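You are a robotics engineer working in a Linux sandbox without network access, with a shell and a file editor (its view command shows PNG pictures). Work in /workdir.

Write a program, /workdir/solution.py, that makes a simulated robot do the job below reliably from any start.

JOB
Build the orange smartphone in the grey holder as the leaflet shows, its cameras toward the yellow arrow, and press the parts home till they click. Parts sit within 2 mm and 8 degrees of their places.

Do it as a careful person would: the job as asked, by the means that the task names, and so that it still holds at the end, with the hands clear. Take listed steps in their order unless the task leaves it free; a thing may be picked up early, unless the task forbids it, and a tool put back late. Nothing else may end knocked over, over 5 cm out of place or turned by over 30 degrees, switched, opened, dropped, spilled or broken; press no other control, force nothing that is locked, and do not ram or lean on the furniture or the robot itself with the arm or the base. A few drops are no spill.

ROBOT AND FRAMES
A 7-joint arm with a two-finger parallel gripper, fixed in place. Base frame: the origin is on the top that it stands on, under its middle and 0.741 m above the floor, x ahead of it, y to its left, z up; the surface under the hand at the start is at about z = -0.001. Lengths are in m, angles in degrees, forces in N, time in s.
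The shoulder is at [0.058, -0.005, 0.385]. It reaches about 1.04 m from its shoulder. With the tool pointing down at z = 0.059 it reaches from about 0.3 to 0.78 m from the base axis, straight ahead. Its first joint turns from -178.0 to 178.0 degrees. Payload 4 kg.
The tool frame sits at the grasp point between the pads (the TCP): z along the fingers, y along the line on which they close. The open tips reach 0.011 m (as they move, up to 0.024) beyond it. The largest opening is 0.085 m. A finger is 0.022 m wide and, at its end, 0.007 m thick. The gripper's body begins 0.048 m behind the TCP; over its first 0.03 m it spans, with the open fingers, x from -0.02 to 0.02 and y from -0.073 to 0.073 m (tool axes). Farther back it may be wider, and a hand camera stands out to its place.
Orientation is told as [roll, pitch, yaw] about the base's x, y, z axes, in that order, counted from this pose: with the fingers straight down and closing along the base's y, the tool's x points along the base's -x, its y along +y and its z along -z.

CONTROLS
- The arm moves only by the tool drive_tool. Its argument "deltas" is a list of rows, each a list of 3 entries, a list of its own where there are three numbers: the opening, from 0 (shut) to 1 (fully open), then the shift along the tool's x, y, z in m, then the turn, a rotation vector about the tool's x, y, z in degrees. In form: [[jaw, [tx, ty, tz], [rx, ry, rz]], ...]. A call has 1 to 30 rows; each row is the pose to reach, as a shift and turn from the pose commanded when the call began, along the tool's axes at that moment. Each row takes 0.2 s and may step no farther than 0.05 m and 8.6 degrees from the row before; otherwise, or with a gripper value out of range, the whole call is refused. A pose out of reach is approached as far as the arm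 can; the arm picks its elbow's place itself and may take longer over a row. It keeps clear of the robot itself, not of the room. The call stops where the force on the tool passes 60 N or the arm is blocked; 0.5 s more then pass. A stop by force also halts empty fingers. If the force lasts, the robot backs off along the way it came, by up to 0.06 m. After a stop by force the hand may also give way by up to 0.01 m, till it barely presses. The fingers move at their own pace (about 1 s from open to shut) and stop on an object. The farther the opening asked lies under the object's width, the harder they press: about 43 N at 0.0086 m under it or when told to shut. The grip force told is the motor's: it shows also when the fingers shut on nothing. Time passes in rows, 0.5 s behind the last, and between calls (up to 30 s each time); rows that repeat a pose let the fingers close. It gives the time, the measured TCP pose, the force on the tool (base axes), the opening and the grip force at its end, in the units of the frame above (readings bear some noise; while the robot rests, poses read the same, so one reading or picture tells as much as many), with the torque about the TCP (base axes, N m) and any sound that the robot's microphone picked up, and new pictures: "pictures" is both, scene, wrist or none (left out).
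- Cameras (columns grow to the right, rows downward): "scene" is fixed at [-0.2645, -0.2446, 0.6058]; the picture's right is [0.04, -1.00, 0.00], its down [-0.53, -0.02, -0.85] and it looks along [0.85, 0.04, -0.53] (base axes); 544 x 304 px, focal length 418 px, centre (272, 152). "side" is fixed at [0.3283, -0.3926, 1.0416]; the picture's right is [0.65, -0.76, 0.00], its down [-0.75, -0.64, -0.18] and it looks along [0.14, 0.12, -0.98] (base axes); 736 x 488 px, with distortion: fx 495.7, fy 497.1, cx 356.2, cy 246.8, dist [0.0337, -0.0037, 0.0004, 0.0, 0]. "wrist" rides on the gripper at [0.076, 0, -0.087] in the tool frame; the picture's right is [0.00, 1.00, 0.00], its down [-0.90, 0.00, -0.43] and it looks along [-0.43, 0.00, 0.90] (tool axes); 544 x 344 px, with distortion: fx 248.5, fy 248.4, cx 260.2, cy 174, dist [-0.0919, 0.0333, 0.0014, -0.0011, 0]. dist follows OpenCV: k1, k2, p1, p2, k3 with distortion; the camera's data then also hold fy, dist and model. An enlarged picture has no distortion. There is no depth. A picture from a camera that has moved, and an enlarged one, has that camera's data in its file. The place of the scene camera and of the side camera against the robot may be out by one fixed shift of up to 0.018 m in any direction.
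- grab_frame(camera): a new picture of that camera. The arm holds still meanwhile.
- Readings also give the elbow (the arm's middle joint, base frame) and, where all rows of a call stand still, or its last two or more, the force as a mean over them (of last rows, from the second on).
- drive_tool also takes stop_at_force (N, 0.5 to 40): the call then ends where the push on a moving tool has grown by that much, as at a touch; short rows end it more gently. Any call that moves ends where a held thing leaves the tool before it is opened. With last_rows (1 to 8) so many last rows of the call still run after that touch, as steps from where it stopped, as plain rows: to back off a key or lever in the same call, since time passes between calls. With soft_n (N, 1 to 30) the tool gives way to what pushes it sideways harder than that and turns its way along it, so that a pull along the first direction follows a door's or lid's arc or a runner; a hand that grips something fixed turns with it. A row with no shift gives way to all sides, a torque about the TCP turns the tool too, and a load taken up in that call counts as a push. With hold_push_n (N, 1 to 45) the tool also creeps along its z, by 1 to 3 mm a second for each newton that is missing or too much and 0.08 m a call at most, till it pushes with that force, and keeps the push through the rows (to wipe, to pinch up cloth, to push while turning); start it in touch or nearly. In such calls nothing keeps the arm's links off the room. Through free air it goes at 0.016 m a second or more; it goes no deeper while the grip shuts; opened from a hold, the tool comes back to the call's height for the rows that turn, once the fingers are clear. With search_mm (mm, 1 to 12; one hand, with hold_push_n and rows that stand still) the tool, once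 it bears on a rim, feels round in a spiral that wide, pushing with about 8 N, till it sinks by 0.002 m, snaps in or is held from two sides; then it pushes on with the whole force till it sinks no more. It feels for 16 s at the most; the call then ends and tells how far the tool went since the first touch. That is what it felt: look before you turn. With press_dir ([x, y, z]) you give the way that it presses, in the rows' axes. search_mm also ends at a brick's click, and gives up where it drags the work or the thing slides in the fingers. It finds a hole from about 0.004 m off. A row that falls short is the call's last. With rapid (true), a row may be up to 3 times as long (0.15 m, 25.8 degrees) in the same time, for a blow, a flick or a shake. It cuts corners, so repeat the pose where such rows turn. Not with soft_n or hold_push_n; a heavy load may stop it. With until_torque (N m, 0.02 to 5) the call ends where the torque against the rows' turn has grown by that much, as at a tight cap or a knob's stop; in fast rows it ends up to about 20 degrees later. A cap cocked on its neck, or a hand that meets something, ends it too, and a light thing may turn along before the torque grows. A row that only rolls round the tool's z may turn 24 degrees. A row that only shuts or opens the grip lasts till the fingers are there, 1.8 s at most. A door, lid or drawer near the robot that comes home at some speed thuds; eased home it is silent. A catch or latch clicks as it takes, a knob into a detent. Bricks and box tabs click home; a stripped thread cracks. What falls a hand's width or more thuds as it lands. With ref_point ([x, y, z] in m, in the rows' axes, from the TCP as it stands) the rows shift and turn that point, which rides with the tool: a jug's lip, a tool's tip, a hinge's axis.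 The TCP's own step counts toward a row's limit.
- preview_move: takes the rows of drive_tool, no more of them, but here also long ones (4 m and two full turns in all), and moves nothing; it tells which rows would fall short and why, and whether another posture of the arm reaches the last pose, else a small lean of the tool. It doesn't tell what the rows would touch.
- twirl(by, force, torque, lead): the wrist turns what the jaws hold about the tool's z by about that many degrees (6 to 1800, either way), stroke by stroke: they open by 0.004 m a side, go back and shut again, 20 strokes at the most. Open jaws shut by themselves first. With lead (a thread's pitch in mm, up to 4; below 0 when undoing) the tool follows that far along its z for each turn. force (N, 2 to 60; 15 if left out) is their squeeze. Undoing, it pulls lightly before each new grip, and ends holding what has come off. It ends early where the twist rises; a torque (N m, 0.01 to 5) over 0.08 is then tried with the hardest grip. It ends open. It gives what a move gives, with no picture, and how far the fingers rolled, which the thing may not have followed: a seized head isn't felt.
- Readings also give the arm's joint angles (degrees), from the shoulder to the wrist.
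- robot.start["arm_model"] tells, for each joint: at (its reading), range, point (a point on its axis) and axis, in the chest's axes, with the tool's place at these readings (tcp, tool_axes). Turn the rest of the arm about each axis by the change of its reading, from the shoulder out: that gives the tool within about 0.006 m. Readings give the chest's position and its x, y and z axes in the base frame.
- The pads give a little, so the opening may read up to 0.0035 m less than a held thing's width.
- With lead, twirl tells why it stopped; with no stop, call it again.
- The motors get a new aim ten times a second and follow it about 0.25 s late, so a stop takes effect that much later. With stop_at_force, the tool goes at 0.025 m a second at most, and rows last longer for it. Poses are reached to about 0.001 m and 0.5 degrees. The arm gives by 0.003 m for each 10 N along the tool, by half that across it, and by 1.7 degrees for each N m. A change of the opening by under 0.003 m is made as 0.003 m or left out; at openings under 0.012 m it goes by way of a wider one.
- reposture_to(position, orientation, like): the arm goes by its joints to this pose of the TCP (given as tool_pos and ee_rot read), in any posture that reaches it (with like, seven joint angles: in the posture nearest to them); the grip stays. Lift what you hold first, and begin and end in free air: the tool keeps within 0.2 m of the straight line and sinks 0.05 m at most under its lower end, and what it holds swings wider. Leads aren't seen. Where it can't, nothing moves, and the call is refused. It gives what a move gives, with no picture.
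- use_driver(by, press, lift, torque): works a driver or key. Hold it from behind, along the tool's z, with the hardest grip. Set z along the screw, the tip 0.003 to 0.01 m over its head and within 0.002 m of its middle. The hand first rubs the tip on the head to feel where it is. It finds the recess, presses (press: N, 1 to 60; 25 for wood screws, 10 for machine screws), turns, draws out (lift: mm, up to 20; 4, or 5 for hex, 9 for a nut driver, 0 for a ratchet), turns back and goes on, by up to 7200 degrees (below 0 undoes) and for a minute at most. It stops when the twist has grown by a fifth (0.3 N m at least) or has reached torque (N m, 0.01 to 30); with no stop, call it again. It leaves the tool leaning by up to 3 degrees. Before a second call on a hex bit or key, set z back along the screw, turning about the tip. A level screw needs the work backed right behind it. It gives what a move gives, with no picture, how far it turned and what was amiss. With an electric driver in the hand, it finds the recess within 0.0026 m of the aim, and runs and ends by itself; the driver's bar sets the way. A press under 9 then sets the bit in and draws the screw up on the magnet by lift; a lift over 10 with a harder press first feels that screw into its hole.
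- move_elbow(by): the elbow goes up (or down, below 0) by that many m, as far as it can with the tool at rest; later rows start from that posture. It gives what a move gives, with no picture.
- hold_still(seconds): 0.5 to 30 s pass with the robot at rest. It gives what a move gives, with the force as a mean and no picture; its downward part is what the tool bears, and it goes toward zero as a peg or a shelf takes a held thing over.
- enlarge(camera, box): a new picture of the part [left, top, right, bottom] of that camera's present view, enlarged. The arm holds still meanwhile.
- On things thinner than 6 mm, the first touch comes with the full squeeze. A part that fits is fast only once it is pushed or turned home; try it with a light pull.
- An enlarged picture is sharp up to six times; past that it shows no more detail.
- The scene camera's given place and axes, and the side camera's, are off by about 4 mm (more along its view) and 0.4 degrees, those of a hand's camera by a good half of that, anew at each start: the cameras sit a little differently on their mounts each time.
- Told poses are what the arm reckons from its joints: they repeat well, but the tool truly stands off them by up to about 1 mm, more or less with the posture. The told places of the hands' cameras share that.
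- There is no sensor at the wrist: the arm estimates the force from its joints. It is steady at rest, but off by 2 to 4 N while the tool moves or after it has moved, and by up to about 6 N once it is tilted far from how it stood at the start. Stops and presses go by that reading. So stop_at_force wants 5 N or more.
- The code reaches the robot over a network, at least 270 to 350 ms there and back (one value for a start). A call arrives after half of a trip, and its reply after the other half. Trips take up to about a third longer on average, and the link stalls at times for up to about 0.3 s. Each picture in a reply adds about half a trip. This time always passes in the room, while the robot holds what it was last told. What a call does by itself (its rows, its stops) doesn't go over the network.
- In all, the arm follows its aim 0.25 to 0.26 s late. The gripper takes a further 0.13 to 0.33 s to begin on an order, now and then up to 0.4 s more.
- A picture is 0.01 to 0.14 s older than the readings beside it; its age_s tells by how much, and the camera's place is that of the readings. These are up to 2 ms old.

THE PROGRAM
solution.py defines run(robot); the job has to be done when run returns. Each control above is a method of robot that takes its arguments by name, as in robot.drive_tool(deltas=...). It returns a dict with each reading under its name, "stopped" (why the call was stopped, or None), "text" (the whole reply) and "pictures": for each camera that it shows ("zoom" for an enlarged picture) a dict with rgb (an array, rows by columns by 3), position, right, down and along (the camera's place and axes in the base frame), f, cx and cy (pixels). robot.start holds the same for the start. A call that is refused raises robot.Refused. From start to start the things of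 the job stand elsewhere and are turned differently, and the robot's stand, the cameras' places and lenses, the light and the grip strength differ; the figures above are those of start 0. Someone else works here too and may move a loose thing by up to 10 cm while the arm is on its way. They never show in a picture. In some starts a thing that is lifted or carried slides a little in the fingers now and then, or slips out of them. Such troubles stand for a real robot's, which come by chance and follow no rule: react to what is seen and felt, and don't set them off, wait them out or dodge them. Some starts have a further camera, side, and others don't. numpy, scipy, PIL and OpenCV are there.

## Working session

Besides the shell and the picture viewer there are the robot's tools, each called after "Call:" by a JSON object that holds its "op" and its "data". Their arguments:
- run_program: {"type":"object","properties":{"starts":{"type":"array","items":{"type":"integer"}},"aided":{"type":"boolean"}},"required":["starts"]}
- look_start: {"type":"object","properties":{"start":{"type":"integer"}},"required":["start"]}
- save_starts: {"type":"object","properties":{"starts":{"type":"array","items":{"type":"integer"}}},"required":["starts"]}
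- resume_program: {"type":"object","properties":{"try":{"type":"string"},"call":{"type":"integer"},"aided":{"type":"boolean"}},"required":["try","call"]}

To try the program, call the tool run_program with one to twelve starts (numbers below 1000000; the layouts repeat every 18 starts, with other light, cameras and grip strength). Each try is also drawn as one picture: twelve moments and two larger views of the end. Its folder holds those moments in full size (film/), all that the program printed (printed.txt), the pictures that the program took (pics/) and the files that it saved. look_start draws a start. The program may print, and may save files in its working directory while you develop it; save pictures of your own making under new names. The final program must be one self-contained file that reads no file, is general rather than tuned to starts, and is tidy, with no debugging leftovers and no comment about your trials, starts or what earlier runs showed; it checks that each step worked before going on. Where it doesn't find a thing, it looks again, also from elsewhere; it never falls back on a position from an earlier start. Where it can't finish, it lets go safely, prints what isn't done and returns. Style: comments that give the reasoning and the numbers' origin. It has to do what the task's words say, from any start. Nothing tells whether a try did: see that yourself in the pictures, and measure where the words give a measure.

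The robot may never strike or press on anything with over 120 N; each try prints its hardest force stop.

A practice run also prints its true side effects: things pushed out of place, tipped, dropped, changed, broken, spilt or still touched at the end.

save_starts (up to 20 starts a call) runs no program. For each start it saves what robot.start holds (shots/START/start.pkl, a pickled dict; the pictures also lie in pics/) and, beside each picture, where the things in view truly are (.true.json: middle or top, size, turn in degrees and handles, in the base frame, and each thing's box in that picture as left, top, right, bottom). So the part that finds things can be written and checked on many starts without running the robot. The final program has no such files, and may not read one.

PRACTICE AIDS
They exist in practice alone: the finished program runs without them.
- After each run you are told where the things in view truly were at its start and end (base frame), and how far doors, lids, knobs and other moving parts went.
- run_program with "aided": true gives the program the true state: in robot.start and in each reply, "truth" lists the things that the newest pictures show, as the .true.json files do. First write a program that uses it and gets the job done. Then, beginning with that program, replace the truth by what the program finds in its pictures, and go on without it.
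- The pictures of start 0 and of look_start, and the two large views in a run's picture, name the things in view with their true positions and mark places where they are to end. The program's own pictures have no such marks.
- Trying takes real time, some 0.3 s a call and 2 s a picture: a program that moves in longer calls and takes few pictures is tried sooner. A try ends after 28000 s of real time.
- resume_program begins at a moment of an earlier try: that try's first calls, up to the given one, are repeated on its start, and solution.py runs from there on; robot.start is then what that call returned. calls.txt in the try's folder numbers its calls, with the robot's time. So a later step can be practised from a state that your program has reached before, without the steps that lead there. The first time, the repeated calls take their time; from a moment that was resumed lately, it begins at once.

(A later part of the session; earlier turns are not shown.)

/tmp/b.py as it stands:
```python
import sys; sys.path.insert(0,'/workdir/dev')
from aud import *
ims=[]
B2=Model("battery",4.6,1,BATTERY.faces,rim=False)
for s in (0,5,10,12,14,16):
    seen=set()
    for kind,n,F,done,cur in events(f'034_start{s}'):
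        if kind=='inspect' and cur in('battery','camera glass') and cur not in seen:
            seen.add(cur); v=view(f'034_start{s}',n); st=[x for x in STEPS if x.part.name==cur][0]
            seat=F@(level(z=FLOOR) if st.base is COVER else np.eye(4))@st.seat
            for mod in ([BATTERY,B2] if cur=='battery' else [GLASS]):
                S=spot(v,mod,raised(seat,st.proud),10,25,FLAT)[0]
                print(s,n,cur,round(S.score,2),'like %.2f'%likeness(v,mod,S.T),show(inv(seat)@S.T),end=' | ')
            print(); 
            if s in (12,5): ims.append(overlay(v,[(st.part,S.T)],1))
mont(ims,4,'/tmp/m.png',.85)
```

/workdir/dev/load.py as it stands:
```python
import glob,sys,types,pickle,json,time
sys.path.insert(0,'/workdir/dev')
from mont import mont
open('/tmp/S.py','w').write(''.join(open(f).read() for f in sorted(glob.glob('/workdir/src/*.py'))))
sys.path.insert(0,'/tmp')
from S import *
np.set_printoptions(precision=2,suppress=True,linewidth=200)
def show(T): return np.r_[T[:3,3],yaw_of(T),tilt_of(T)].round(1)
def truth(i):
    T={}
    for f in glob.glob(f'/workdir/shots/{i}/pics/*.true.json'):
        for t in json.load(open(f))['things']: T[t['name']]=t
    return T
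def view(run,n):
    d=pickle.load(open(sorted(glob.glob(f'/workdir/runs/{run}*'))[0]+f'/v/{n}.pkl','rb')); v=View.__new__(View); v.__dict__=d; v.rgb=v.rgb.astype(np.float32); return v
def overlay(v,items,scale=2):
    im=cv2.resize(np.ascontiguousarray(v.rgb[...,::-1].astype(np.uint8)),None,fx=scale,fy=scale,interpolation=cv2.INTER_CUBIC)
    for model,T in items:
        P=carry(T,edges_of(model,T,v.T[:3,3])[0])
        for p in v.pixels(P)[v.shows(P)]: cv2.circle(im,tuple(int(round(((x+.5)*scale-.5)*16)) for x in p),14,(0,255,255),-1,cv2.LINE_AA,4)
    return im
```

```bash
cd /workdir; sed -n 1,330p src/6_job.py
```

```text
# ------------------------------------------------------------------- the job

PLAY = 2.5  # between a part and each open pad
BITE = 4.2  # with less of a part's side between them, the chamfered tips tend to ride up over it
SQUEEZE = 9.0  # an opening so far under a part's width gives the full grip
LEANS = sorted([*range(-20, 20, 4), *range(20, 61, 5)], key=abs)  # the camera is on the high side above 0
OVER = (65, -57)  # the utmost leans at which the hand's body, and its camera, still clear the table


class Grip:
    """A way to hold a part.

    The pads close along the y axis of `origin`, a pose in the part's axes. The hand is shifted along
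    the pads and leant about that axis. The tips' lowest corner is `foot` above the origin.
    """

    def __init__(self, width, origin, shift, lean, foot, side=BITE):
        self.width, self.origin, self.shift, self.lean, self.side = width, origin, shift, lean, side
        angle, tip = np.radians(abs(lean)) + 1e-9, fingertip(width)
        # Leaning pads meet the part only on either side of their low corner; that stretch is centred.
        ahead, behind = min((side - foot) / np.tan(angle), 2 * PAD * np.cos(angle)), (side - foot) * np.tan(angle)
        middle = np.sign(lean) * (PAD * np.cos(angle) + (behind - ahead) / 2)
        self.T = origin @ pose((shift - middle, 0, foot + PAD * np.sin(angle)), (0, lean, 0)) @ DOWN @ level(z=-tip)
        # The fingers' outline as (distance from the pad, height above the tip), from gripping to open.
        play, half = PLAY * (width > 0), PAD + 0.8 * (abs(lean) < 15)
        outline = [(0.5, 0.9), (1.4, 0), (2.6, 0), (3.8, 0)] + [
            (u + play, h) for u, h in ((3.8, 0), (5.4, 1.6), (7, 3.2), (11, 10), (13, 14), (17, 21))]
        self.points = carry(self.T, [(x, s * (width / 2 + u), tip - h) for u, h in outline for s in (1, -1)
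                                     for x in np.linspace(-half, half, 12)])

    def bite(self, edge):
        """How deep between the pads some 3 mm of an edge lie; its points are 1 mm apart."""
        x, _, z = carry(inv(self.T), edge).T
        inside = (PAD - abs(x)) * (1 if abs(self.lean) > 30 else 9)  # a pad that leans far bites with its side
        return np.sort(np.minimum(fingertip(self.width) - z, inside + 1.4 * (inside > 0)))[-4]


def handles(shape, face, T):
    """The four ways to grip a face of a shape that lies at T, each for a hand that stands as upright as it can.

    Yields the grip's origin, the width, the length, the height, and points along the top edge.
    """
    for yaw in (0, 90, 180, 270):
        length, width = (face.h, face.w) if yaw % 180 else (face.w, face.h)
        middle, top = level(face.x, face.y, 0, yaw), min(face.z + 0.3 + shape.legs * bool(yaw % 180), shape.height)
        righted = pose(turn=(0, np.degrees(np.arctan2(*(T @ middle)[2, [0, 2]])), 0))
        x, _, z = carry(inv(righted), [(u * length / 2, 0, v) for u in (-1, 1) for v in (0, top)]).T
        straight = max(length / 2 - face.r, 1.5)
        edge = carry(middle, [(u, 0, top) for u in np.linspace(-straight, straight, int(2 * straight) + 1)])
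        yield middle @ righted @ pose((x.mean(), 0, z.min())), width, length, np.ptp(z), edge


@dataclass
class Hold:
    """A part in the hand, and what is to become of it."""
    part: Model
    grip: Grip
    release: float  # the hand's lean if the part is laid aside
    direct: bool = False  # whether it can go straight to its seat
    T: np.ndarray = None  # its pose in the tool's axes
    taken: np.ndarray = None  # the same before it was lifted


class Job:
    def __init__(self, robot):
        self.arm = Arm(robot)
        self.bench = Bench(robot, self.arm)
        self.at = self.bench.at
        self.hold = None
        self.built, self.clicked = [], []  # the steps that are done, and those of them that a catch holds
        self.tried = []  # the hand's poses in the latest grips, as long as they fail
        self.dazzled = []  # the hand's poses in which the camera did not make out what it held
        self.tosses = itertools.cycle((-48, -53, -43, -57))  # a small part that is turned over drops and may bounce back

    def seat(self, step):
        return self.at[step.base] @ step.seat

    def travel(self, goal):
        self.arm.travel(goal, self.bench.table + CARRY)

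    def above(self, T):
        return raised(T, max(self.bench.table + CARRY - T[2, 3], 12))

    def reaches(self, T):
        """Whether the arm gets to a pose and above it, short of the wrist's stops at 175 and 117 degrees."""
        arm, above = self.arm, self.above(T)
        return min(arm.leeway(T), arm.leeway(above)) > 4 and abs(arm.twist(T)) < 168 and arm.bend(above) < 105

    def feel(self, T, doubt):
        """Touches down with the shut fingers on a surface within `doubt` of the tips' pose T; returns its height."""
        arm = self.arm
        arm.jaw = 0
        self.travel(raised(T @ DOWN, fingertip(0) + doubt + 2))
        if not arm.touch(2 * doubt + 8):
            raise Trouble("there is nothing under the fingers")
        return arm.T[2, 3] - fingertip(0)

    def prepare(self):
        """Finds the work, the true place of the hand's camera, and the holder's height."""
        arm, bench = self.arm, self.bench
        bench.find_holder()
        bench.survey([FRAME])
        if FRAME not in self.at:
            bench.search(FRAME)
        # The shut fingers stand out against the frame, and show where the camera sits on the hand.
        self.travel(arm.within_reach(arm.upright(*self.at[FRAME][:2, 3], bench.table + CARRY)))
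        sides = np.array([[0, 0, 1, PAD], [1, 0, 0, 0], [0, 1, 0, 3.6], [0, 0, 0, 1.0]])
        view = arm.look(carry(arm.T @ sides, FINGERS.corners(8)))
        view.boxes = []
        sightings = spot(view, FINGERS, arm.T @ sides, 8, 0, (4, 4, 4, 0.01, 0.01, 0.01))
        if not sightings:
            raise Trouble("the camera does not make out the fingers")
        # The seam between the pads narrows with the grip's strength, so colours count for more than edges here.
        fingers = max(sightings, key=lambda s: s.score * likeness(view, FINGERS, s.T) ** 4)
        arm.mount = pose(sides[:3, 3] - (inv(arm.T) @ fingers.T)[:3, 3]) @ arm.mount
        # The fingers are too small to tell the camera's distance well. The frame tells it, once it is touched.
        bench.examine(FRAME)
        height = self.feel(level(*carry(self.at[FRAME], (0, 0, FLOOR)), yaw_of(arm.T)), 4) - FLOOR
        arm.rise(12)
        bench.examine(FRAME)
        ray = sides[:3, 3] - arm.mount[:3, 3]
        arm.mount = pose(ray / ray[2] * (self.at[FRAME][2, 3] - height)) @ arm.mount
        bench.table = self.feel(arm.upright(*carry(self.at[HOLDER], (0, 0, BED))) @ DOWN, 12) - BED
        self.at[HOLDER][2, 3] = bench.table
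        arm.move(arm.within_reach(raised(arm.T, 110) @ level(-30)))
        sightings = spot(arm.look(), HOLDER, self.at[HOLDER], 20, 10, FLAT)
        if not sightings or sightings[0].score < 0.4:
            raise Trouble("the holder is not where it seemed")
        self.at[HOLDER] = flattened(sightings[0].T)
        bench.survey([step.part for step in STEPS[1:]])

    def grips(self, part, leans):
        """The ways to take a part as it lies, each with the first of `leans` that works, and their costs."""
        arm, bench, T, shape = self.arm, self.bench, self.at[part], self.bench.shape(part)
        ground = carry(T, shape.corners())[:, 2].min()
        on_stand = ground > bench.table + MAT + 2.5 and bench.vacant(T[:3, 3], 0, *(set(self.at) - {HOLDER}))
        # Off its stand the port board is too thin for the tips, and is taken by the sides of its socket.
        face = shape.faces[1 if shape is PORT_BOARD and not on_stand and tilt_of(T) < 8 else 0]
        for origin, width, length, side, edge in handles(shape, face, T):
            if tilt_of(T @ origin) > 40 or face is PORT_BOARD.faces[1] and width != face.w:
                continue
            within = max(length / 2 - face.r - PAD, PAD - length / 2, 5.5)
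            shifts = {s * shift for shift in (0, within / 2, within, length / 2 - face.r + PAD - 4.5) for s in (1, -1)}
            for shift, foot in itertools.product(shifts, {np.clip(side - BITE, -1.7, limit) for limit in (0.3, side)}):
                for lean in leans if width < OPEN - 10 else ():
                    grip = Grip(width, origin, shift, lean, foot, side)
                    hand, points = T @ grip.T, carry(T, grip.points)
                    if lean and foot > 0.3 or not self.reaches(hand):
                        continue
                    lift = max(bench.overlap(points, part), ground - STAND * on_stand - points[:, 2].min(),
                               (shape.height_at(grip.points) - grip.points[:, 2]).max(), 0)
                    bite, doubts = grip.bite(edge - lift * T[2, :3]), bench.doubts(hand)
                    if bite > 1.6 and doubts < 7 and bench.overlap(carry(hand, HULL), part) - lift < -2:
                        failed = sum(apart(hand, P) < 15 and abs(wrap(yaw_of(inv(hand) @ P), 180)) < 20 for P in self.tried)
                        flimsy = (part.legs or part is PORT_BOARD) and width < length  # by the long edges of a thin plate
                        yield grip, (0.3 * abs(shift) / within + 2 * (abs(shift) > within) + abs(shift) / 40
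                                     + abs(lean - leans[0]) / 8 + tilt_of(T @ origin) / 6 + 0.3 * (foot > 0.3)
                                     + 3 * max(BITE - bite, 0) + lift / 10 + 0.4 * doubts + 2 * failed + 2 * flimsy
                                     + 4 * bench.hidden(part, self.above(hand))
                                     + min(abs(arm.twist(hand) - arm.twist(arm.T)), 90) / 200)
                        break

    def plan(self, step):
        """The best way to take a part, or None if it is out of reach as it lies."""
        arm, bench, part, options = self.arm, self.bench, step.part, []
        T, shape = self.at[part], bench.shape(part)
        there = raised(self.seat(step), max(step.release - 0.15, 1.8))
        for grip, cost in self.grips(part, LEANS):
            flat = np.degrees(np.arctan2(grip.T[2, 0], -grip.T[2, 2]))
            if tilt_of(T) > 50:  # it is tipped far enough to topple, from the pads' lower corner
                options.append((cost + np.sign(flat) * (grip.shift / 5 - 1), Hold(part, grip, np.clip(flat, -52, 55))))
            options.append((cost + 14, Hold(part, grip, np.clip(flat, -25, max(grip.lean, 25)))))
            if shape is part and tilt_of(T) < 0.5 and abs(grip.lean) <= 12 and self.reaches(there @ grip.T):
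                drop = max(bench.overlap(carry(there, grip.points), part), 0)
                swing = abs(arm.twist(there @ grip.T) - arm.twist(T @ grip.T))
                hidden = inv(grip.T)[0, 3] < 1 - PAD  # from the camera, behind the fingers
                hidden += sum(apart(there, P) < 50 and norm(turn_of(inv(P) @ there @ grip.T)) < 20 for P in self.dazzled) / 3
                options.append((cost + 1.5 * drop + 0.4 * bench.doubts(there @ grip.T) + swing / 600 + 3 * hidden,
                                Hold(part, grip, grip.lean, direct=True)))
        # A part on its face is taken by a hand that leans one way, and let go leaning the other way.
        # That brings it only a little past the vertical, so it is turned end over end, and topples best if slender.
        for grip, cost in self.grips(part, OVER[:1]) if shape is part.overturned[0] else ():
            if bench.roomy(T @ grip.T, part):
                stout = part.height / part.size.prod() * grip.width
                options.append((cost - grip.shift / 5 + 15 * stout - 6 + abs(arm.twist(T @ grip.T)) / 60,
                                Hold(part, grip, OVER[1])))
        return min(options, key=lambda option: option[0])[1] if options else None

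    def swing(self, part):
        """Turns a far part toward the robot, so that a leaning hand can take it by its sides.

        Its near end is drawn in or, if something lies in the way of that, its far end is pushed out.
        """
        arm, bench, T, ways = self.arm, self.bench, flattened(self.at[part]), []
        if part.size[0] > part.size[1]:
            T = T @ level(yaw=90)
        width, length = sorted(part.size)
        for outward in (False, True):
            toward = np.sign(carry(inv(T), arm.shoulder)) * (-1) ** outward
            start = level(*carry(T, toward * (-width / 2 - 18 - 12 * outward, 0.4 * length, 0)))
            swept = carry(T, toward * [(width / 2 + u * length, v * length, 0)
                                       for u in (0.1, 0.2, 0.3) for v in (0.1, 0.3, 0.5)])
            # Going outward, the tips' end faces push; they have to be steep, or they slide over the part.
            poses = (start @ Grip(0, level(yaw=arm.heading(start @ DOWN)), 0, lean, 16, 16).T
                     for lean in LEANS if lean >= 40 or not outward)
            push = pose(T[:3, 0] * toward[0] * (16 + 0.3 * length))
            ways += [(0.2 * outward - bench.bare(swept, part).mean(), P, push) for P in poses
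                     if self.reaches(raised(P, -16)) and self.reaches(push @ raised(P, -16))][:1]
        bench.lose(part, T)
        if not ways:
            bench.mirages.append((part, T))
            return
        _, goal, push = min(ways, key=lambda way: way[0])
        arm.jaw = 0
        self.travel(goal)
        arm.touch(26)
        arm.rise(4.5)  # the first 2.5 mm only unload the joints
        arm.drive(line(arm.T, push @ arm.T, 4), stop_at_force=12)
        arm.move(self.above(arm.T))

    def drag_out(self, part):
        """Drags a part that the fingers cannot get round to the most open ground near it."""
        arm, bench, T, shape = self.arm, self.bench, self.at[part], self.bench.shape(part)
        corners = carry(T, shape.corners(-2))
        foot = level(*corners.mean(0)[:2], corners[:, 2].min() + 1.2)
        corners[:, 2] = foot[2, 3]
        around = lattice(foot, 6, (part.size.max() / 2 + 12) / 6).reshape(-1, 3)
        self.tried, ways = [], []
        bench.mirages.append((part, T))
        self.put_finger_on(part, raised(foot, np.ptp(carry(T, shape.corners())[:, 2]) - 1.2 - part.height),
                           turns=15, aside=PAD + shape.size.min() / 2 - 1.5)
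        for yaw in range(0, 360, 15):
            for shift in carry(level(yaw=yaw), [(far, 0, 0) for far in range(10, 121, 5)]):
                crowding = (bench.depths(around + shift, part) > 0).mean()
                blocked = (bench.depths(corners + shift, part) > 0).mean()
                ways.append((crowding + blocked + norm(shift) / 500 + (arm.leeway(pose(shift) @ arm.T) < 10), *shift))
                if blocked > 0.3:
                    break
        shift, start = pose(min(ways)[1:]), raised(arm.T, -1.5)
        bench.lose(part, shift @ T)
        arm.drive([start, start] + line(start, shift @ start, 5), rest=1, stop_at_force=12)
        arm.rise(20)

    def approach(self, step):
        """Goes above a part until a look from there confirms the way to take it; returns that way and the view."""
        arm, bench, part, view = self.arm, self.bench, step.part, None
        for k in range(10):
            if part not in self.at:
                bench.search(part)
            hold = self.plan(step)
            if hold is None and norm(arm.wrist(arm.upright(*self.at[part][:3, 3]))) > arm.spans[1] - 30:
                self.swing(part)
                continue
            if view and (hold is None or len(self.tried) > 2):
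                self.drag_out(part)
                view = None
                continue
            hands = [self.at[part] @ hold.grip.T] if hold else [
                arm.upright(*self.at[part][:3, 3], twist) for twist in (0, -75, 75, -150, 150)]
            goal = min(map(self.above, hands), key=lambda hand: bench.hidden(part, hand))
            if hold and view and arm.is_at(goal, 16):
                return hold, view
            arm.jaw = min(hold.grip.width + 30, OPEN) if hold else OPEN  # out of the camera's way
            self.travel(goal)
            T, shape = self.at[part], bench.shape(part)
            view = bench.examine(part)
            if tilt_of(T) < 1 < tilt_of(self.at[part]):  # what it leans on may be a mat that has shifted
                bench.oversee(T[:3, 3])
                continue
            moved = abs(carry(inv(T) @ self.at[part], shape.corners()) - shape.corners()).max()
            if hold and k > 1 and bench.shape(part) is shape and moved < k + 1:  # two ways may be equally good
                return hold, view
        raise Trouble(f"there is no way to take the {part.name}")

    def pick(self, step):
        arm, bench, part = self.arm, self.bench, step.part
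        hold, view = self.approach(step)
        T, shape, grip = self.at[part], bench.shape(part), hold.grip
        points = carry(T, grip.points)
        ground = points[:, 2].min() + bench.overlap(points, part)
        start = raised(T @ grip.T, max(ground - points[:, 2].min(), 0) + 4)
        arm.jaw = grip.width + 2 * PLAY
        arm.follow(line(arm.T, raised(start, grip.side + 4)) + [raised(start, grip.side + 2), raised(start, grip.side - 1), start])
        # The camera is vague about heights, so the open fingers feel for the ground, unless another part is there.
        felt = bench.vacant(points, 0, part, HOLDER).all() and arm.touch(STAND + 14)
        if felt:
            tips = carry(arm.T, [(x, y * (arm.opening / 2 + 2.6), fingertip(arm.opening))
                                 for x in (-PAD, PAD) for y in (-1, 1)])[:, 2]
            ground = min(tips.mean(), tips.min() + 0.2)
        stand = ground + STAND - part.legs * (shape is part)  # legs hang over a stand
        under_tips = max(shape.height_at(grip.points).max(), 0)
        small, sink = part.size.max() < 30, 0
        # The heights that it may lie at, each with a bias: a small part that has never been moved is on its stand.
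        heights = [(ground - under_tips, 0), (stand, -4 * (small and part not in bench.stands)),
                   (T[2, 3] + bench.overlap(carry(T, shape.corners(-1)[::2]), part), 2 + 4 * (len(self.tried) % 2))]
        height, _ = min(heights, key=lambda h: abs(h[0] - T[2, 3]) + h[1])
        if tilt_of(T) < 0.5 and abs(height - T[2, 3]) < (2.5 if shape is part and not small else 6):
            T = self.at[part] = flattened(fit(shape, [view], view.slide(T, height), FLAT)[0])
            if height == stand:
                half = np.append(part.size * (0.3, 0.4) + 0.4, 0)  # a stand is 0.6 by 0.8 of its part
                bench.stands.setdefault(part, (raised(T, ground + STAND - height), -half, half))
        else:  # its pose is too uncertain: it is laid flat first; a small part is also taken as low down as may be
            hold.direct, sink = False, 8 if small else 0.8
        lift = ground - carry(T, grip.points)[:, 2].min() + 0.1
        arm.settle(raised(T @ grip.T, max(lift, -sink)), carry(inv(grip.T), shape.corners()), (0.45, 0.45, 0.25))
        hold.T = hold.taken = inv(arm.T) @ T
        self.hold = hold
        self.tried.append(arm.T)
        arm.grip(grip.width + 1.5)
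        # Tips that bear on the ground ride up less readily over a thin disc, or over the port's rounded socket.
        if under_tips or felt and lift > -0.3 and not part.folds and height != stand and grip.lean < 30:
            arm.rise(-4)
        arm.grip(grip.width - SQUEEZE)
        if abs(arm.opening - grip.width + 0.3) > 1.4:
            raise Trouble(f"the fingers missed the {part.name}")
        if hold.direct:
            self.check_hold(arm.look(carry(T, part.corners(24))), lifted=False)
            hold.taken = hold.T
        arm.drive([raised(arm.T, 2), raised(arm.T, 5)] + line(raised(arm.T, 5), self.above(arm.T), 10))
        del self.at[part], self.tried[:]

    def check_hold(self, view, lifted=True):
        """Measures how the part sits in the hand. The pads centre it, but not along their width."""
        arm, hold = self.arm, self.hold
        planned = inv(hold.grip.T)
        guess = arm.T @ planned @ flattened(hold.grip.T @ hold.taken)
        for sighting in spot(view, hold.part, guess, 5, 3, HELD):
            T = sighting.T
            # In one picture a slide down the pads looks like a shift along them, but a carried part slides down.
            if lifted and apart(T, guess) > 0.4:
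```

```bash
cd /workdir; sed -n 331,640p src/6_job.py
```

```text
                lower = (fit(hold.part, [view], view.slide(T, T[2, 3] - by), HELD)[0] for by in np.arange(0, 3.5, 0.2))
                T = min(lower, key=lambda P: apart(P, guess))
            T = inv(arm.T) @ T
            if sighting.score > 0.3 and abs(T[1, 3] - planned[1, 3]) < 1 and arm.opening > hold.grip.width - 2:
                hold.T = T
                return
        self.dazzled.append(arm.T)
        raise Trouble(f"the {hold.part.name} does not sit in the fingers")

    def let_go(self):
        arm, hold = self.arm, self.hold
        self.at[hold.part], self.hold = arm.T @ hold.T, None
        arm.grip(hold.grip.width + 2 * PLAY - 1)
        # A part that is tipped topples toward the hand, which therefore backs off along the fingers.
        back = hold.grip.side + 9 + hold.part.size.max() / 2 * (tilt_of(arm.T) > 45)
        arm.drive(line(arm.T, arm.T @ level(z=-back) if tilt_of(arm.T) > 45 else raised(arm.T, back), 10))

    def can_turn_over(self, T):
        """Whether a hand that leans all the way could take something from about T."""
        hands = (T @ Grip(0, np.eye(4), shift, OVER[0], 0).T for shift in (-10, 10))
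        return all(self.reaches(hand) and self.bench.roomy(hand, None) for hand in hands)

    def lay_aside(self):
        """Lays the held part on bare table, where the hand can take it again as it likes."""
        arm, bench, hold, part = self.arm, self.bench, self.hold, self.hold.part
        turning = hold.release == OVER[1]
        hand = pose(turn=(0, next(self.tosses) if turning and part.size.max() < 30 else hold.release, 0)) @ DOWN
        corners = carry(hand @ hold.T, bench.shape(part).corners())
        body = np.vstack([carry(inv(hold.grip.T), hold.grip.points), HULL + (0, 0, 3)])
        extent = np.ptp(corners, axis=0)
        # It topples from its lowest edge, and then takes up more room on that side.
        fall = np.hypot(extent[0], extent[2]) - extent[0]
        way = np.sign(corners[:, 0].mean() - corners[corners[:, 2].argmin(), 0])
        hand = level(*-corners.mean(0)[:2] - (way * fall / 2, 0), -min(*corners[:, 2], *carry(hand, body)[:, 2])) @ hand
        half = (extent + (fall, 0, 0)) / 2 + (12 if part.size.max() > 80 else 22)
        footprint = lattice(np.eye(4), 7, 1 / 7).reshape(-1, 3) * half
        still_overturned = bench.shape(part) is part.overturned[0] and not turning

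        def fits(place):
            return (self.reaches(place @ hand) and bench.bare(carry(place, footprint)).all()
                    and (-26 < hold.release < 46 or bench.roomy(place @ hand, None))
                    and (not still_overturned or self.can_turn_over(place)))

        points = carry(self.at[HOLDER], [(x, y, 0) for x in range(-300, 401, 15) for y in range(-300, 141, 15)])
        places = [arm.upright(*point, twist) @ DOWN for point in points[bench.bare(points)]
                  if arm.leeway(raised(arm.upright(*point), 25)) > 25 for twist in range(-125, 126, 25)]
        places.sort(key=lambda place: apart(place, arm.T) + 2 * abs(arm.twist(place @ DOWN) - arm.twist(arm.T)))
        places = list(itertools.islice(filter(fits, places), 40))
        if not places:
            raise Trouble(f"there is no room to lay the {part.name} down")
        place = min(places, key=lambda place: bench.doubts(place @ hand))
        arm.travel(raised(place @ hand, 14), bench.table + CARRY + fall)
        arm.touch(14 if turning else 24)  # the camera is not to touch
        rolled = arm.opening < hold.grip.width - 2
        self.let_go()
        if rolled or abs(hold.release - hold.grip.lean) > 40 or tilt_of(self.at[part]) > 5:
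            bench.note(part, part, place)  # it has toppled, and how is left to the next look
            bench.fallen.add(part)

    def locate(self, base, view):
        """Measures the thing that a part goes onto. What is built on it helps, though each part may sit a little off."""
        if base is HOLDER:  # which is screwed down
            return
        base = FRAME if base is MAIN_BOARD else base  # too little of the board shows beside a shield
        on_it = [step for step in STEPS if step.part in self.at and step.base in (base, MAIN_BOARD) and step.part is not base]
        things = [base] + [step.part for step in on_it if step in self.built and base is FRAME]
        views = [view.behind([step.part.box(self.at[step.part], 0.6) for step in on_it if step.part is not thing])
                 for thing in things]
        seats = [inv(self.at[base]) @ self.at[thing] for thing in things]

        def measure(guess):
            def sights(x):
                moves = [level(dx, dy, 0, yaw) for dx, dy, yaw in x.reshape(-1, 3)]
                return [(view, thing, guess @ moves[0] @ seat @ move)
                        for view, thing, seat, move in zip(views, things, seats, [np.eye(4)] + moves[1:])]

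            x, shares = adjust(sights, [1, 1, 1] + [0.12, 0.12, 0.6] * (len(things) - 1), reaches([view], guess, 1.2))
            return sum(np.square(shares)), sights(x)[0][2]

        # The frame has 1.5 mm of play in the holder, and a fit may stick on the wrong one of two near edges.
        score, T = max((measure(self.at[base] @ level(*shift)) for shift in ((0, 0), (1, 1), (1, -1), (-1, 1), (-1, -1))),
                       key=lambda result: result[0] * 0.8 ** apart(result[1], self.at[base]))
        if score < 0.1:
            raise Trouble(f"the {base.name} is not where it was")
        self.at[base] = T
        for step in self.built:
            if step.part not in (base, FRAME):
                self.at[step.part] = self.seat(step)

    def place(self, step):
        arm, hold, part = self.arm, self.hold, step.part

        def aim():
            there = raised(self.seat(step), step.hover)
            fingers = carry(there @ inv(hold.T) @ inv(hold.grip.T), hold.grip.points)
            return raised(there, max(self.bench.overlap(fingers, part) + 0.35, 0))

        hidden = part is COVER  # it hides the frame, which is therefore measured from beside it
        self.travel(arm.within_reach(raised(aim(), 7) @ inv(hold.T) @ level(0, 75 * hidden, -20 * hidden)))
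        if hidden:
            view = arm.look(carry(self.at[step.base], step.base.corners(3)))
            self.locate(step.base, view.behind([part.box(arm.T @ hold.T, 1)]))
            arm.move(raised(aim(), 7) @ inv(hold.T))
        for k in range(10):
            view = arm.look(carry(aim(), part.corners(24)))
            self.check_hold(view)
            if not hidden:
                self.locate(step.base, view.behind([part.box(arm.T @ hold.T, 1)]))
            # The seats leave 0.3 mm all round, and the bevels a little more.
            miss = abs(carry(inv(aim()) @ arm.T @ hold.T, part.corners()) - part.corners()).max(0)
            if arm.bears() or k and miss[:2].max() < 0.22 + 0.02 * k and miss[2] < 0.6 + 0.1 * k:
                break
            goal, corners = aim() @ inv(hold.T), carry(hold.T, part.corners())
            arm.jog(goal, corners, (0.13, 0.13, 0.35), lift=4.5)
            arm.settle(goal, corners, (0.3, 0.3, 0.35), lift=4.5)
        if step.hover > step.release + 2:
            arm.touch(step.hover - step.release)
        self.let_go()

    def look_down_on(self, thing, T):
        """A picture from almost straight above; the larger the thing, the farther up and aside the fingers go."""
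        arm, size = self.arm, thing.size.max()
        arm.jaw = 0
        over = level(*T[:2, 3], self.bench.table + CARRY + 0.55 * max(size - 25, 0), yaw_of(arm.T)) @ DOWN
        if tilt_of(arm.T) > 15 or abs(arm.twist(over)) > 165 or apart(arm.T, over) > 150:
            over = arm.upright(*over[:3, 3], np.clip(arm.twist(arm.T), -120, 120))
        self.travel(arm.within_reach(over @ level(-45)))
        return arm.look(carry(T, thing.corners(max(20 - size / 8, 5))))

    def inspect(self, step):
        """Measures a part near its seat; returns how far its middle, and its worst corner, are from their places."""
        part, seat = step.part, self.seat(step)
        self.at[part] = seat
        for again in (False, True):
            view = self.bench.examine(part) if again else self.look_down_on(part, seat)
            sightings = spot(view, part, raised(seat, max(step.proud, 0.5)), 10, 25, FLAT)
            if sightings and sightings[0].score > (SURE if again else LIKELY):
                break
        else:
            self.bench.fallen.add(part)
            raise Trouble(f"the {part.name} does not lie flat at its seat")
        self.bench.note(part, part, flattened(sightings[0].T))
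        if part is not COVER:
            self.locate(step.base, view)
        miss = inv(self.seat(step)) @ self.at[part]
        return norm(miss[:2, 3]), abs(carry(miss, part.corners()) - part.corners())[:, :2].max()

    def put_finger_on(self, part, T, turns=90, aside=7.0):
        """Touches a part that lies at about T, at most `aside` from its middle; returns how much higher it truly lies."""
        arm, top = self.arm, FLOOR if part is FRAME else part.height
        grips = [Grip(0, level(yaw=yaw), shift, 0, top) for yaw in range(0, 360, turns)
                 for shift in np.linspace(-aside, aside, 2 * int(aside / 3) + 1)]
        grip = min(grips, key=lambda g: (
            100 * (not self.reaches(T @ g.T)) + 5 * max(self.bench.overlap(carry(T, g.points), part) + 1.9, 0)
            + abs(g.shift) / 20 + abs(arm.twist(T @ g.T) - arm.twist(arm.T)) / 200))
        return self.feel(raised(T @ grip.T @ DOWN, -fingertip(0)), 3) - T[2, 3] - top

    def nudge(self, step, wiggle):
        """Drags a part to its seat under a fingertip, which bears on it with about 4 N more than a touch."""
        arm, T = self.arm, self.at[step.part]
        self.put_finger_on(step.part, T)
        seat, start = self.seat(step), raised(arm.T, -1.5)
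        end = raised(seat, T[2, 3] - seat[2, 3]) @ inv(T) @ start
        circle = [level(0.9 * np.cos(t), 0.9 * np.sin(t)) @ end for t in np.repeat(np.linspace(0, 2 * np.pi, 7), 2)]
        arm.drive([start, start] + line(start, end, 0.7, 2)[:22] + [end], rest=1)
        if wiggle:
            arm.drive(circle + [end])
        arm.rise(12)

    def press(self, step, clicks):
        """Presses a part with the shut fingers; returns whether it is home. `clicks` were heard before its own."""
        arm, part, seat = self.arm, step.part, self.seat(step)
        proud = self.put_finger_on(part, raised(seat, 1.4)) + 1.4
        start, sent, clicked = arm.T, np.zeros(3), False
        if part is FRAME and abs(proud) < 1:
            self.at[FRAME][2, 3] = seat[2, 3] + proud
        # A catch needs up to 45 N, and clicks half way in, so one more step follows. A loose part is only made sure of.
        with contextlib.suppress(Trouble):  # the robot's force limit may end the press early
            while not clicked and arm.force[2] < (52 if step.proud else 12) and sent[2] > -38:
                clicked = arm.clicks > clicks
                # The joints give so that the tips drift sideways as they press; each step takes that back.
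                move = np.append(start[:2, 3] - arm.T[:2, 3] + arm.force[:2] / 8, -3 if arm.force[2] < 40 else -2)
                arm.drive([pose(move) @ arm.T], rest=1)
                sent += move
        relieved = pose(-sent) @ arm.T
        arm.drive(line(arm.T, relieved, 8) + [raised(relieved, 8)])
        return arm.clicks > clicks or proud < 0.6

    def seat_part(self, step):
        """Gets a part that lies at its seat home."""
        arm, clicks, play, misses = self.arm, self.arm.clicks, 1.0 * (step.part is FRAME), []
        while True:
            middle, corner = self.inspect(step)
            if (arm.clicks > clicks or middle < 0.8 + play and corner < 1.0 + play) and self.press(step, clicks):
                break
            if len(misses) > 3 or len(misses) > 1 and middle > max(1.5, 0.8 * misses[-2]):
                self.bench.fallen.add(step.part)
                raise Trouble(f"the {step.part.name} does not go home as it lies")
            self.nudge(step, wiggle=bool(misses) or middle < 0.8)
            misses.append(middle)
        self.built.append(step)
        if arm.clicks > clicks:
            self.clicked.append(step)
            self.at[step.part] = self.seat(step)

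    def audit(self):
        """Parts without a catch may have been jolted out of their pockets; any that look so are seated again."""
        def score(step, view):
            seat = self.seat(step)
            return max([s.score for s in spot(view, step.part, seat, 3, 6, FLAT) if apart(s.T, seat) < 1.2], default=0)

        view = self.look_down_on(FRAME, self.at[FRAME])
        self.locate(FRAME, view)
        loose = [step for step in STEPS[:0:-1]
                 if step in self.built and step not in self.clicked and not self.bench.covered(step.part)]
        # A part that leans on its pocket's wall may look right from above, so before the cover goes on all are felt.
        if any(step not in self.built for step in STEPS if COVER not in (step.part, step.base)):
            # In the wide picture an empty pocket may pass for a steel part.
            loose = [step for step in loose if score(step, view) < 0.85
                     and score(step, self.arm.look(carry(self.seat(step), step.part.corners(16)))) < LIKELY]
        for step in loose:
            self.built.remove(step)
            self.seat_part(step)

    def lies_at_seat(self, step):
        miss = inv(self.seat(step)) @ self.at[step.part]
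        return norm(miss[:2, 3]) < 9 and abs(yaw_of(miss)) < 25 and step.part not in self.bench.fallen

    def fit_part(self, step):
        if step.part not in self.at:
            self.bench.search(step.part)
        if not self.lies_at_seat(step):
            self.pick(step)
            if not self.hold.direct:
                self.lay_aside()
                return
            self.place(step)
        self.seat_part(step)
        if step.base in (FRAME, MAIN_BOARD) and step.part is not COVER:
            self.audit()

    def recover(self):
        """Gets the hand empty and clear after a step that went wrong."""
        arm, hold = self.arm, self.hold
        if hold and hold.part in self.at:
            self.hold = None
            arm.grip(hold.grip.width + 2 * PLAY)
        elif hold and not arm.holds():
            self.hold = None
            self.bench.lose(hold.part, arm.T @ hold.T)
        arm.move(arm.within_reach(self.above(arm.T)))
        if self.hold:
            self.lay_aside()

    def attempt(self, action, *arguments):
        """Returns whether an action went through; if not, the hand is left clear for the next one."""
        try:
            if self.hold:
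                self.recover()
            action(*arguments)
            return True
        except Trouble as trouble:
            print(trouble)
        with contextlib.suppress(Trouble):
            self.recover()
        return False

    def build(self):
        if not any(self.attempt(self.prepare) for _ in range(3)):
            raise Trouble("the work could not be made out")
        tries = dict.fromkeys(STEPS, 0)
        while len(self.built) < len(STEPS):
            step = next(step for step in STEPS if step not in self.built)
            tries[step] += 1
            if tries[step] > 30:  # each go at turning a part over may take three
                raise Trouble(f"the {step.part.name} does not go in")
            self.attempt(self.fit_part, step)

    def withdraw(self):
        """Sets down whatever is still in the hand, and takes the hand away."""
        arm = self.arm
        if self.hold:
            arm.touch(arm.T[2, 3] - self.bench.table)
            self.let_go()
        arm.move(arm.within_reach(raised(arm.T, max(200 - arm.T[2, 3], 0))))


def run(robot):
    job = Job(robot)
    for stage in (job.build, job.withdraw):
        try:
            stage()
        except Trouble as trouble:
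            print(f"Stopping: {trouble}.")
    missing = [step.part.name for step in STEPS if step not in job.built]
    print(f"Not fitted: {', '.join(missing)}." if missing else "The phone is built.")
```

```bash
cd /workdir; cat src/4_arm.py; cat dev/b.py; cat dev/build.sh
```

```text
# ------------------------------------------------------------------- the arm

OPEN, PAD = 85.0, 11.0  # the widest opening, and half a finger's width
GIVE = 2.3  # N for each mm that the hand is sent on past a touch


def fingertip(opening):
    """How far the tips reach beyond the TCP; they swing on links 57.5 mm long, and give when pressed together."""
    return np.sqrt(57.5 ** 2 - (opening / 2 - 5.5) ** 2) - 33.4 - 0.3 * (opening < 1)


def line(A, B, step=40.0, turn=8.0):
    """Poses from A (left out) to B, one for each row."""
    shift, turning = B[:3, 3] - A[:3, 3], turn_of(inv(A) @ B)
    n = int(max(norm(shift) / step, norm(turning) / turn)) + 1
    return [pose(shift * k / n) @ A @ pose(turn=turning * k / n) for k in range(1, n + 1)]


def raised(T, by):
    return level(z=by) @ T


class Arm:
    """Moves the tool and takes pictures with the wrist camera."""

    def __init__(self, robot):
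        self.robot, self.jaw, self.clicks = robot, OPEN, 0
        start = robot.start
        self.read(start)
        self.lens = start["pictures"]["wrist"]
        self.mount = inv(self.T) @ told_pose(self.lens)
        joints = (np.array(start["arm_model"]["point"]) @ start["chest axes"] + start["chest position"]) * 1000
        self.shoulder = np.append(joints[0, :2], joints[1, 2])
        self.links = norm(np.diff([joints[1], joints[3], joints[5], self.T[:3, 3]], axis=0), axis=1)
        upper, fore, _ = self.links
        # The wrist's distance from the shoulder with the elbow almost folded, and almost straight.
        bends = np.radians([start["arm_model"]["range"][3][1] - 1, 16])
        self.spans = np.sqrt(upper ** 2 + fore ** 2 + 2 * upper * fore * np.cos(bends))

    def read(self, reply):
        self.T = pose(np.array(reply["tool_pos"]) * 1000)
        self.T[:3, :3] = Rotation.from_euler("xyz", reply["ee_rot"], degrees=True).as_matrix() @ DOWN[:3, :3]
        self.opening, self.squeeze, self.stopped = reply["opening"] * 1000, reply["gripper_force"], reply["stopped"]
        self.joints, self.force = np.array(reply["joint angles"]), np.array(reply["contact_force"])
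        heard = str(reply.get("heard"))
        self.clicks += heard.count("snap") + heard.count("click") - heard.count("pop")  # a catch pops as it lets go

    def command(self, control, may_stop=False, **arguments):
        try:
            self.read(getattr(self.robot, control)(**arguments))
        except self.robot.Refused as refusal:
            raise Trouble(f"the robot refused: {refusal}") from refusal
        if self.stopped and not may_stop:
            raise Trouble(f"the arm {self.stopped}")

    def holds(self):
        return self.opening > 0.6 and self.squeeze > 8

    def bears(self):
        return self.force[2] > 9  # the estimate may be off by 6 N

    def wrist(self, T):
        return carry(T, (0, 0, -self.links[2])) - self.shoulder

    def heading(self, T):
        """The yaw at which the last joint is in the middle of its range (the camera faces outward)."""
        x, y, _ = self.wrist(T)
        return np.degrees(np.arctan2(y, x)) + 180

    def twist(self, T):
        return wrap(yaw_of(T) - self.heading(T))

    def leeway(self, T):
        """How far a pose is within reach."""
        span = norm(self.wrist(T))
        return min(span - self.spans[0], self.spans[1] - span)

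    def bend(self, T):
        """How far the wrist is bent in a pose, with the elbow up."""
        (upper, fore, _), wrist = self.links, self.wrist(T)
        span = norm(wrist)
        slope = np.arcsin(wrist[2] / span) - np.arccos(min((span ** 2 + fore ** 2 - upper ** 2) / (2 * span * fore), 1))
        return np.degrees(np.arccos(np.append(wrist[:2] / norm(wrist[:2]) * np.cos(slope), np.sin(slope)) @ T[:3, 2]))

    def within_reach(self, T):
        wrist = self.wrist(T)
        radius = np.clip(norm(wrist[:2]), *np.sqrt(np.maximum(self.spans ** 2 - wrist[2] ** 2, 0)))
        return level(*wrist[:2] * (radius / norm(wrist[:2]) - 1)) @ T

    def upright(self, x, y, z, twist=0.0):
        return level(x, y, z, self.heading(level(x, y) @ DOWN) + twist) @ DOWN

    def drive(self, poses, rest=3, **options):
        """Rows count from the measured pose, so that a call that fell short does not mislead the next.

        The arm lags behind its aim, so the last pose is held for `rest` more rows before it is read.
        """
        steps = [inv(self.T) @ T for T in poses + poses[-1:] * rest]
        rows = [[self.jaw / OPEN, (S[:3, 3] / 1000).tolist(), turn_of(S).tolist()] for S in steps]
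        self.command("drive_tool", bool(options), deltas=rows, **options)

    def is_at(self, T, slack):
        miss = inv(self.T) @ T
        return norm(miss[:3, 3]) < slack and norm(turn_of(miss)) < slack / 2

    def follow(self, poses):
        """Drives along a path through free air; returns whether the arm kept to it."""
        for k in range(0, len(poses), 25):
            path = [self.T] + line(self.T, poses[k], 48, 8.5) + poses[k + 1:k + 25]
            self.drive(path[1:])
            if norm(self.force) > 13:  # twice what the estimate may be off by
                back = path[np.argmin([norm((T - self.T)[:3, 3]) for T in path[1:]])::-1][:4]
                self.drive(line(self.T, back[0]) + back[1:])
                raise Trouble("the hand met something")
            if not self.is_at(path[-1], 12):
                return False
        return True

    def move(self, T, step=40.0):
        for _ in range(3):
            self.follow(line(self.T, T, step))
            if self.is_at(T, 2.5):
                return
        raise Trouble("the arm does not get to its aim")

    def rise(self, by):
        self.drive(line(self.T, raised(self.T, by), 10))

    def grip(self, opening):
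        self.jaw = float(np.clip(opening, 0, OPEN))
        self.drive([self.T], rest=0)

    def travel(self, goal, height):
        """Goes up, across at `height` and down to the goal, turning the way that the last joint allows."""
        A, B = (self.within_reach(raised(T, max(height - T[2, 3], 0))) for T in (self.T, goal))
        wound = self.joints[4] + self.joints[6]
        twist = wound + wrap(self.twist(A) - wound)
        turning = self.heading(B) - self.heading(A) + self.twist(B) - twist
        leans = [turn_of(level(yaw=-yaw_of(T)) @ T @ DOWN) for T in (A, B)]
        change = leans[1] - leans[0]
        way = np.linspace(0, 1, int(max(apart(A, B) / 30, (abs(turning) + min(norm(change), 15)) / 8)) + 2)
        shares = [(t, t) for t in way]
        if norm(change) > 15:  # a leaning hand sweeps wide, so the way is made at the least lean
            least = np.clip(-leans[0] @ change / (change @ change), 0, 1)
            lean = np.linspace(0, 1, int(norm(change) / 6) + 2)
            shares = [(0, s) for s in lean[lean < least]] + [(t, least) for t in way] + [(1, s) for s in lean[lean > least]]
        across = [self.within_reach(level(*A[:3, 3] * (1 - t) + B[:3, 3] * t, yaw_of(A) + turning * t)
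                                    @ pose(turn=leans[0] * (1 - s) + leans[1] * s) @ DOWN) for t, s in shares]
        path = [T for ends in zip([self.T, A] + across, [A] + across) for T in line(*ends, turn=8.4)]
        # The elbow and the wrist drift round over many moves; they are put back while the hand is empty.
        if not self.follow(path) or not self.holds() and (abs(self.joints[2]) > 40 or abs(self.joints[4]) > 100):
            self.reposture(self.within_reach(raised(B, 50)))
        if not self.is_at(goal, 2.5):
            self.move(goal)

    def reposture(self, T):
        if self.T[2, 3] < T[2, 3] - 5:
            self.follow(line(self.T, self.within_reach(raised(self.T, T[2, 3] - self.T[2, 3]))))
        angles = Rotation.from_matrix((T @ DOWN)[:3, :3]).as_euler("xyz", degrees=True)
        with contextlib.suppress(self.robot.Refused):  # the posture that the arm has may still do
            self.read(self.robot.reposture_to(position=(T[:3, 3] / 1000).tolist(), orientation=angles.tolist(),
                                              like=[self.heading(T) - 180, 45, 0, 95, 0, 40, self.twist(T)]))

    def jog(self, goal, points, slack, lift=0.0):
        """One try at bringing points that ride with the tool within `slack` (x, y, z) of their goal.

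        The arm ignores steps under a millimetre, and after a larger one it lands some 0.25 mm long
        or short. So it rises by `lift`, steps to and fro along each axis that is still off,
        and comes back. Returns whether it had to.
        """
        here = carry(self.T, points)
        misses = carry(goal, points) - here
        move, middle = misses.mean(0), here.mean(0)
        off = abs(move) > slack
        askew = (abs(misses - move) > np.maximum(slack, 0.2)).any()
        if not (askew or off.any()):
            return False
        move *= off * np.where(abs(move) > 0.9, 1, 0.7)  # small misses are partly chance
        there = pose(middle + move, askew * 0.8 * turn_of(goal @ inv(self.T))) @ pose(-middle) @ self.T
        if askew or off[:2].any():
            over = raised(there, lift)
            aside = pose(1.6 * off) @ over @ level(yaw=1.2 * askew)
            path = [over] * bool(lift) + line(raised(self.T, lift), aside) + [aside, over, over]
        else:
            path = [raised(there, 1.6)] * 2
        self.drive(path + [there])
        return True

    def settle(self, goal, points, slack, lift=0.0):
        """Jogs until the goal is met, the hand bears on something, or what it holds gives way."""
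        opening = self.opening
        for k in range(12):
            if self.bears() or self.opening < opening - 2 or not self.jog(goal, points, np.multiply(slack, 1 + k / 10), lift):
                return

    def touch(self, depth, force=6.0):
        """Sinks slowly until something bears; returns whether it did."""
        self.drive(line(self.T, raised(self.T, -depth), max(1.0, depth / 29)), rest=0, stop_at_force=force)
        return bool(self.stopped)

    def fingers(self):
        """Boxes round the pads, their backs and their links."""
        half, tip, boxes = self.opening / 2, fingertip(self.opening), []
        for T in (self.T, self.T @ level(yaw=180)):
            boxes += [(T, np.array([-12, half - 0.2, tip - 40]), np.array([12, half + 8, tip + 0.5])),
                      (T, np.array([-9, half + 6, tip - 40]), np.array([9, half + 17, tip - 4])),
                      (T, np.array([-20, max(half - 6, min(half, 9)), -80]), np.array([20, half + 50, tip - 38]))]
        return boxes

    def look(self, points=None):
        """A picture of the given points, as large as it gets, or of the whole view."""
        camera, size = self.T @ self.mount, np.array(self.lens["rgb"].shape[1::-1])
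        low, high = np.zeros(2), size
        if points is not None:
            q = carry(inv(camera), points)
            pixels = (self.lens["cx"], self.lens["cy"]) + self.lens["f"] * q[:, :2] / np.maximum(q[:, 2:], 1)
            low, high = np.clip([pixels.min(0), pixels.max(0)], 0, size)
        extent = size * max(((high - low) / size).max(), 1 / 6)
        corner = np.clip((low + high - extent) / 2, 0, size - extent)
        reply = self.robot.enlarge(camera="wrist", box=[int(v) for v in (*corner, *(corner + extent))])
        return View(reply["pictures"]["zoom"], camera, self.fingers())

from load import *
import re
def state(run,n=None):
    fs=sorted(glob.glob(f'/workdir/runs/{run}/state/*.pkl'),key=lambda f:int(f.split('/')[-1][:-4]))
    d=pickle.load(open(f'/workdir/runs/{run}/state/{n}.pkl' if n else fs[0],'rb'))
    M={m.name:m for m in [HOLDER]+[x.part for x in STEPS]}
    s=Job(types.SimpleNamespace(start=d['start'])); s.arm.mount,s.bench.table=d['mount'],d['table']
    s.bench.stands,s.bench.last=({M[k]:b for k,b in d[f].items()} for f in('stands','last'))
    s.at.update({M[k]:T for k,T in d['at'].items()}); s.bench.mats=np.unpackbits(d['mats'])[:s.bench.mats.size].reshape(s.bench.mats.shape)-.5
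    s.built=[STEPS[k] for k in d['built']]; s.bench.fallen={M[k] for k in d['fallen']}
    for vd,a in d['over']:
        v=View.__new__(View); v.__dict__=vd; s.bench.overviews.append((v,a))
    return s
#!/bin/bash
# build.sh final | dev [extra.py]
cd /workdir
if [ "$1" = final ]; then cat src/*.py > solution.py; else cat src/*.py $2 dev/wrap.py > solution.py; fi
python3 -m py_compile solution.py && wc -l solution.py
```

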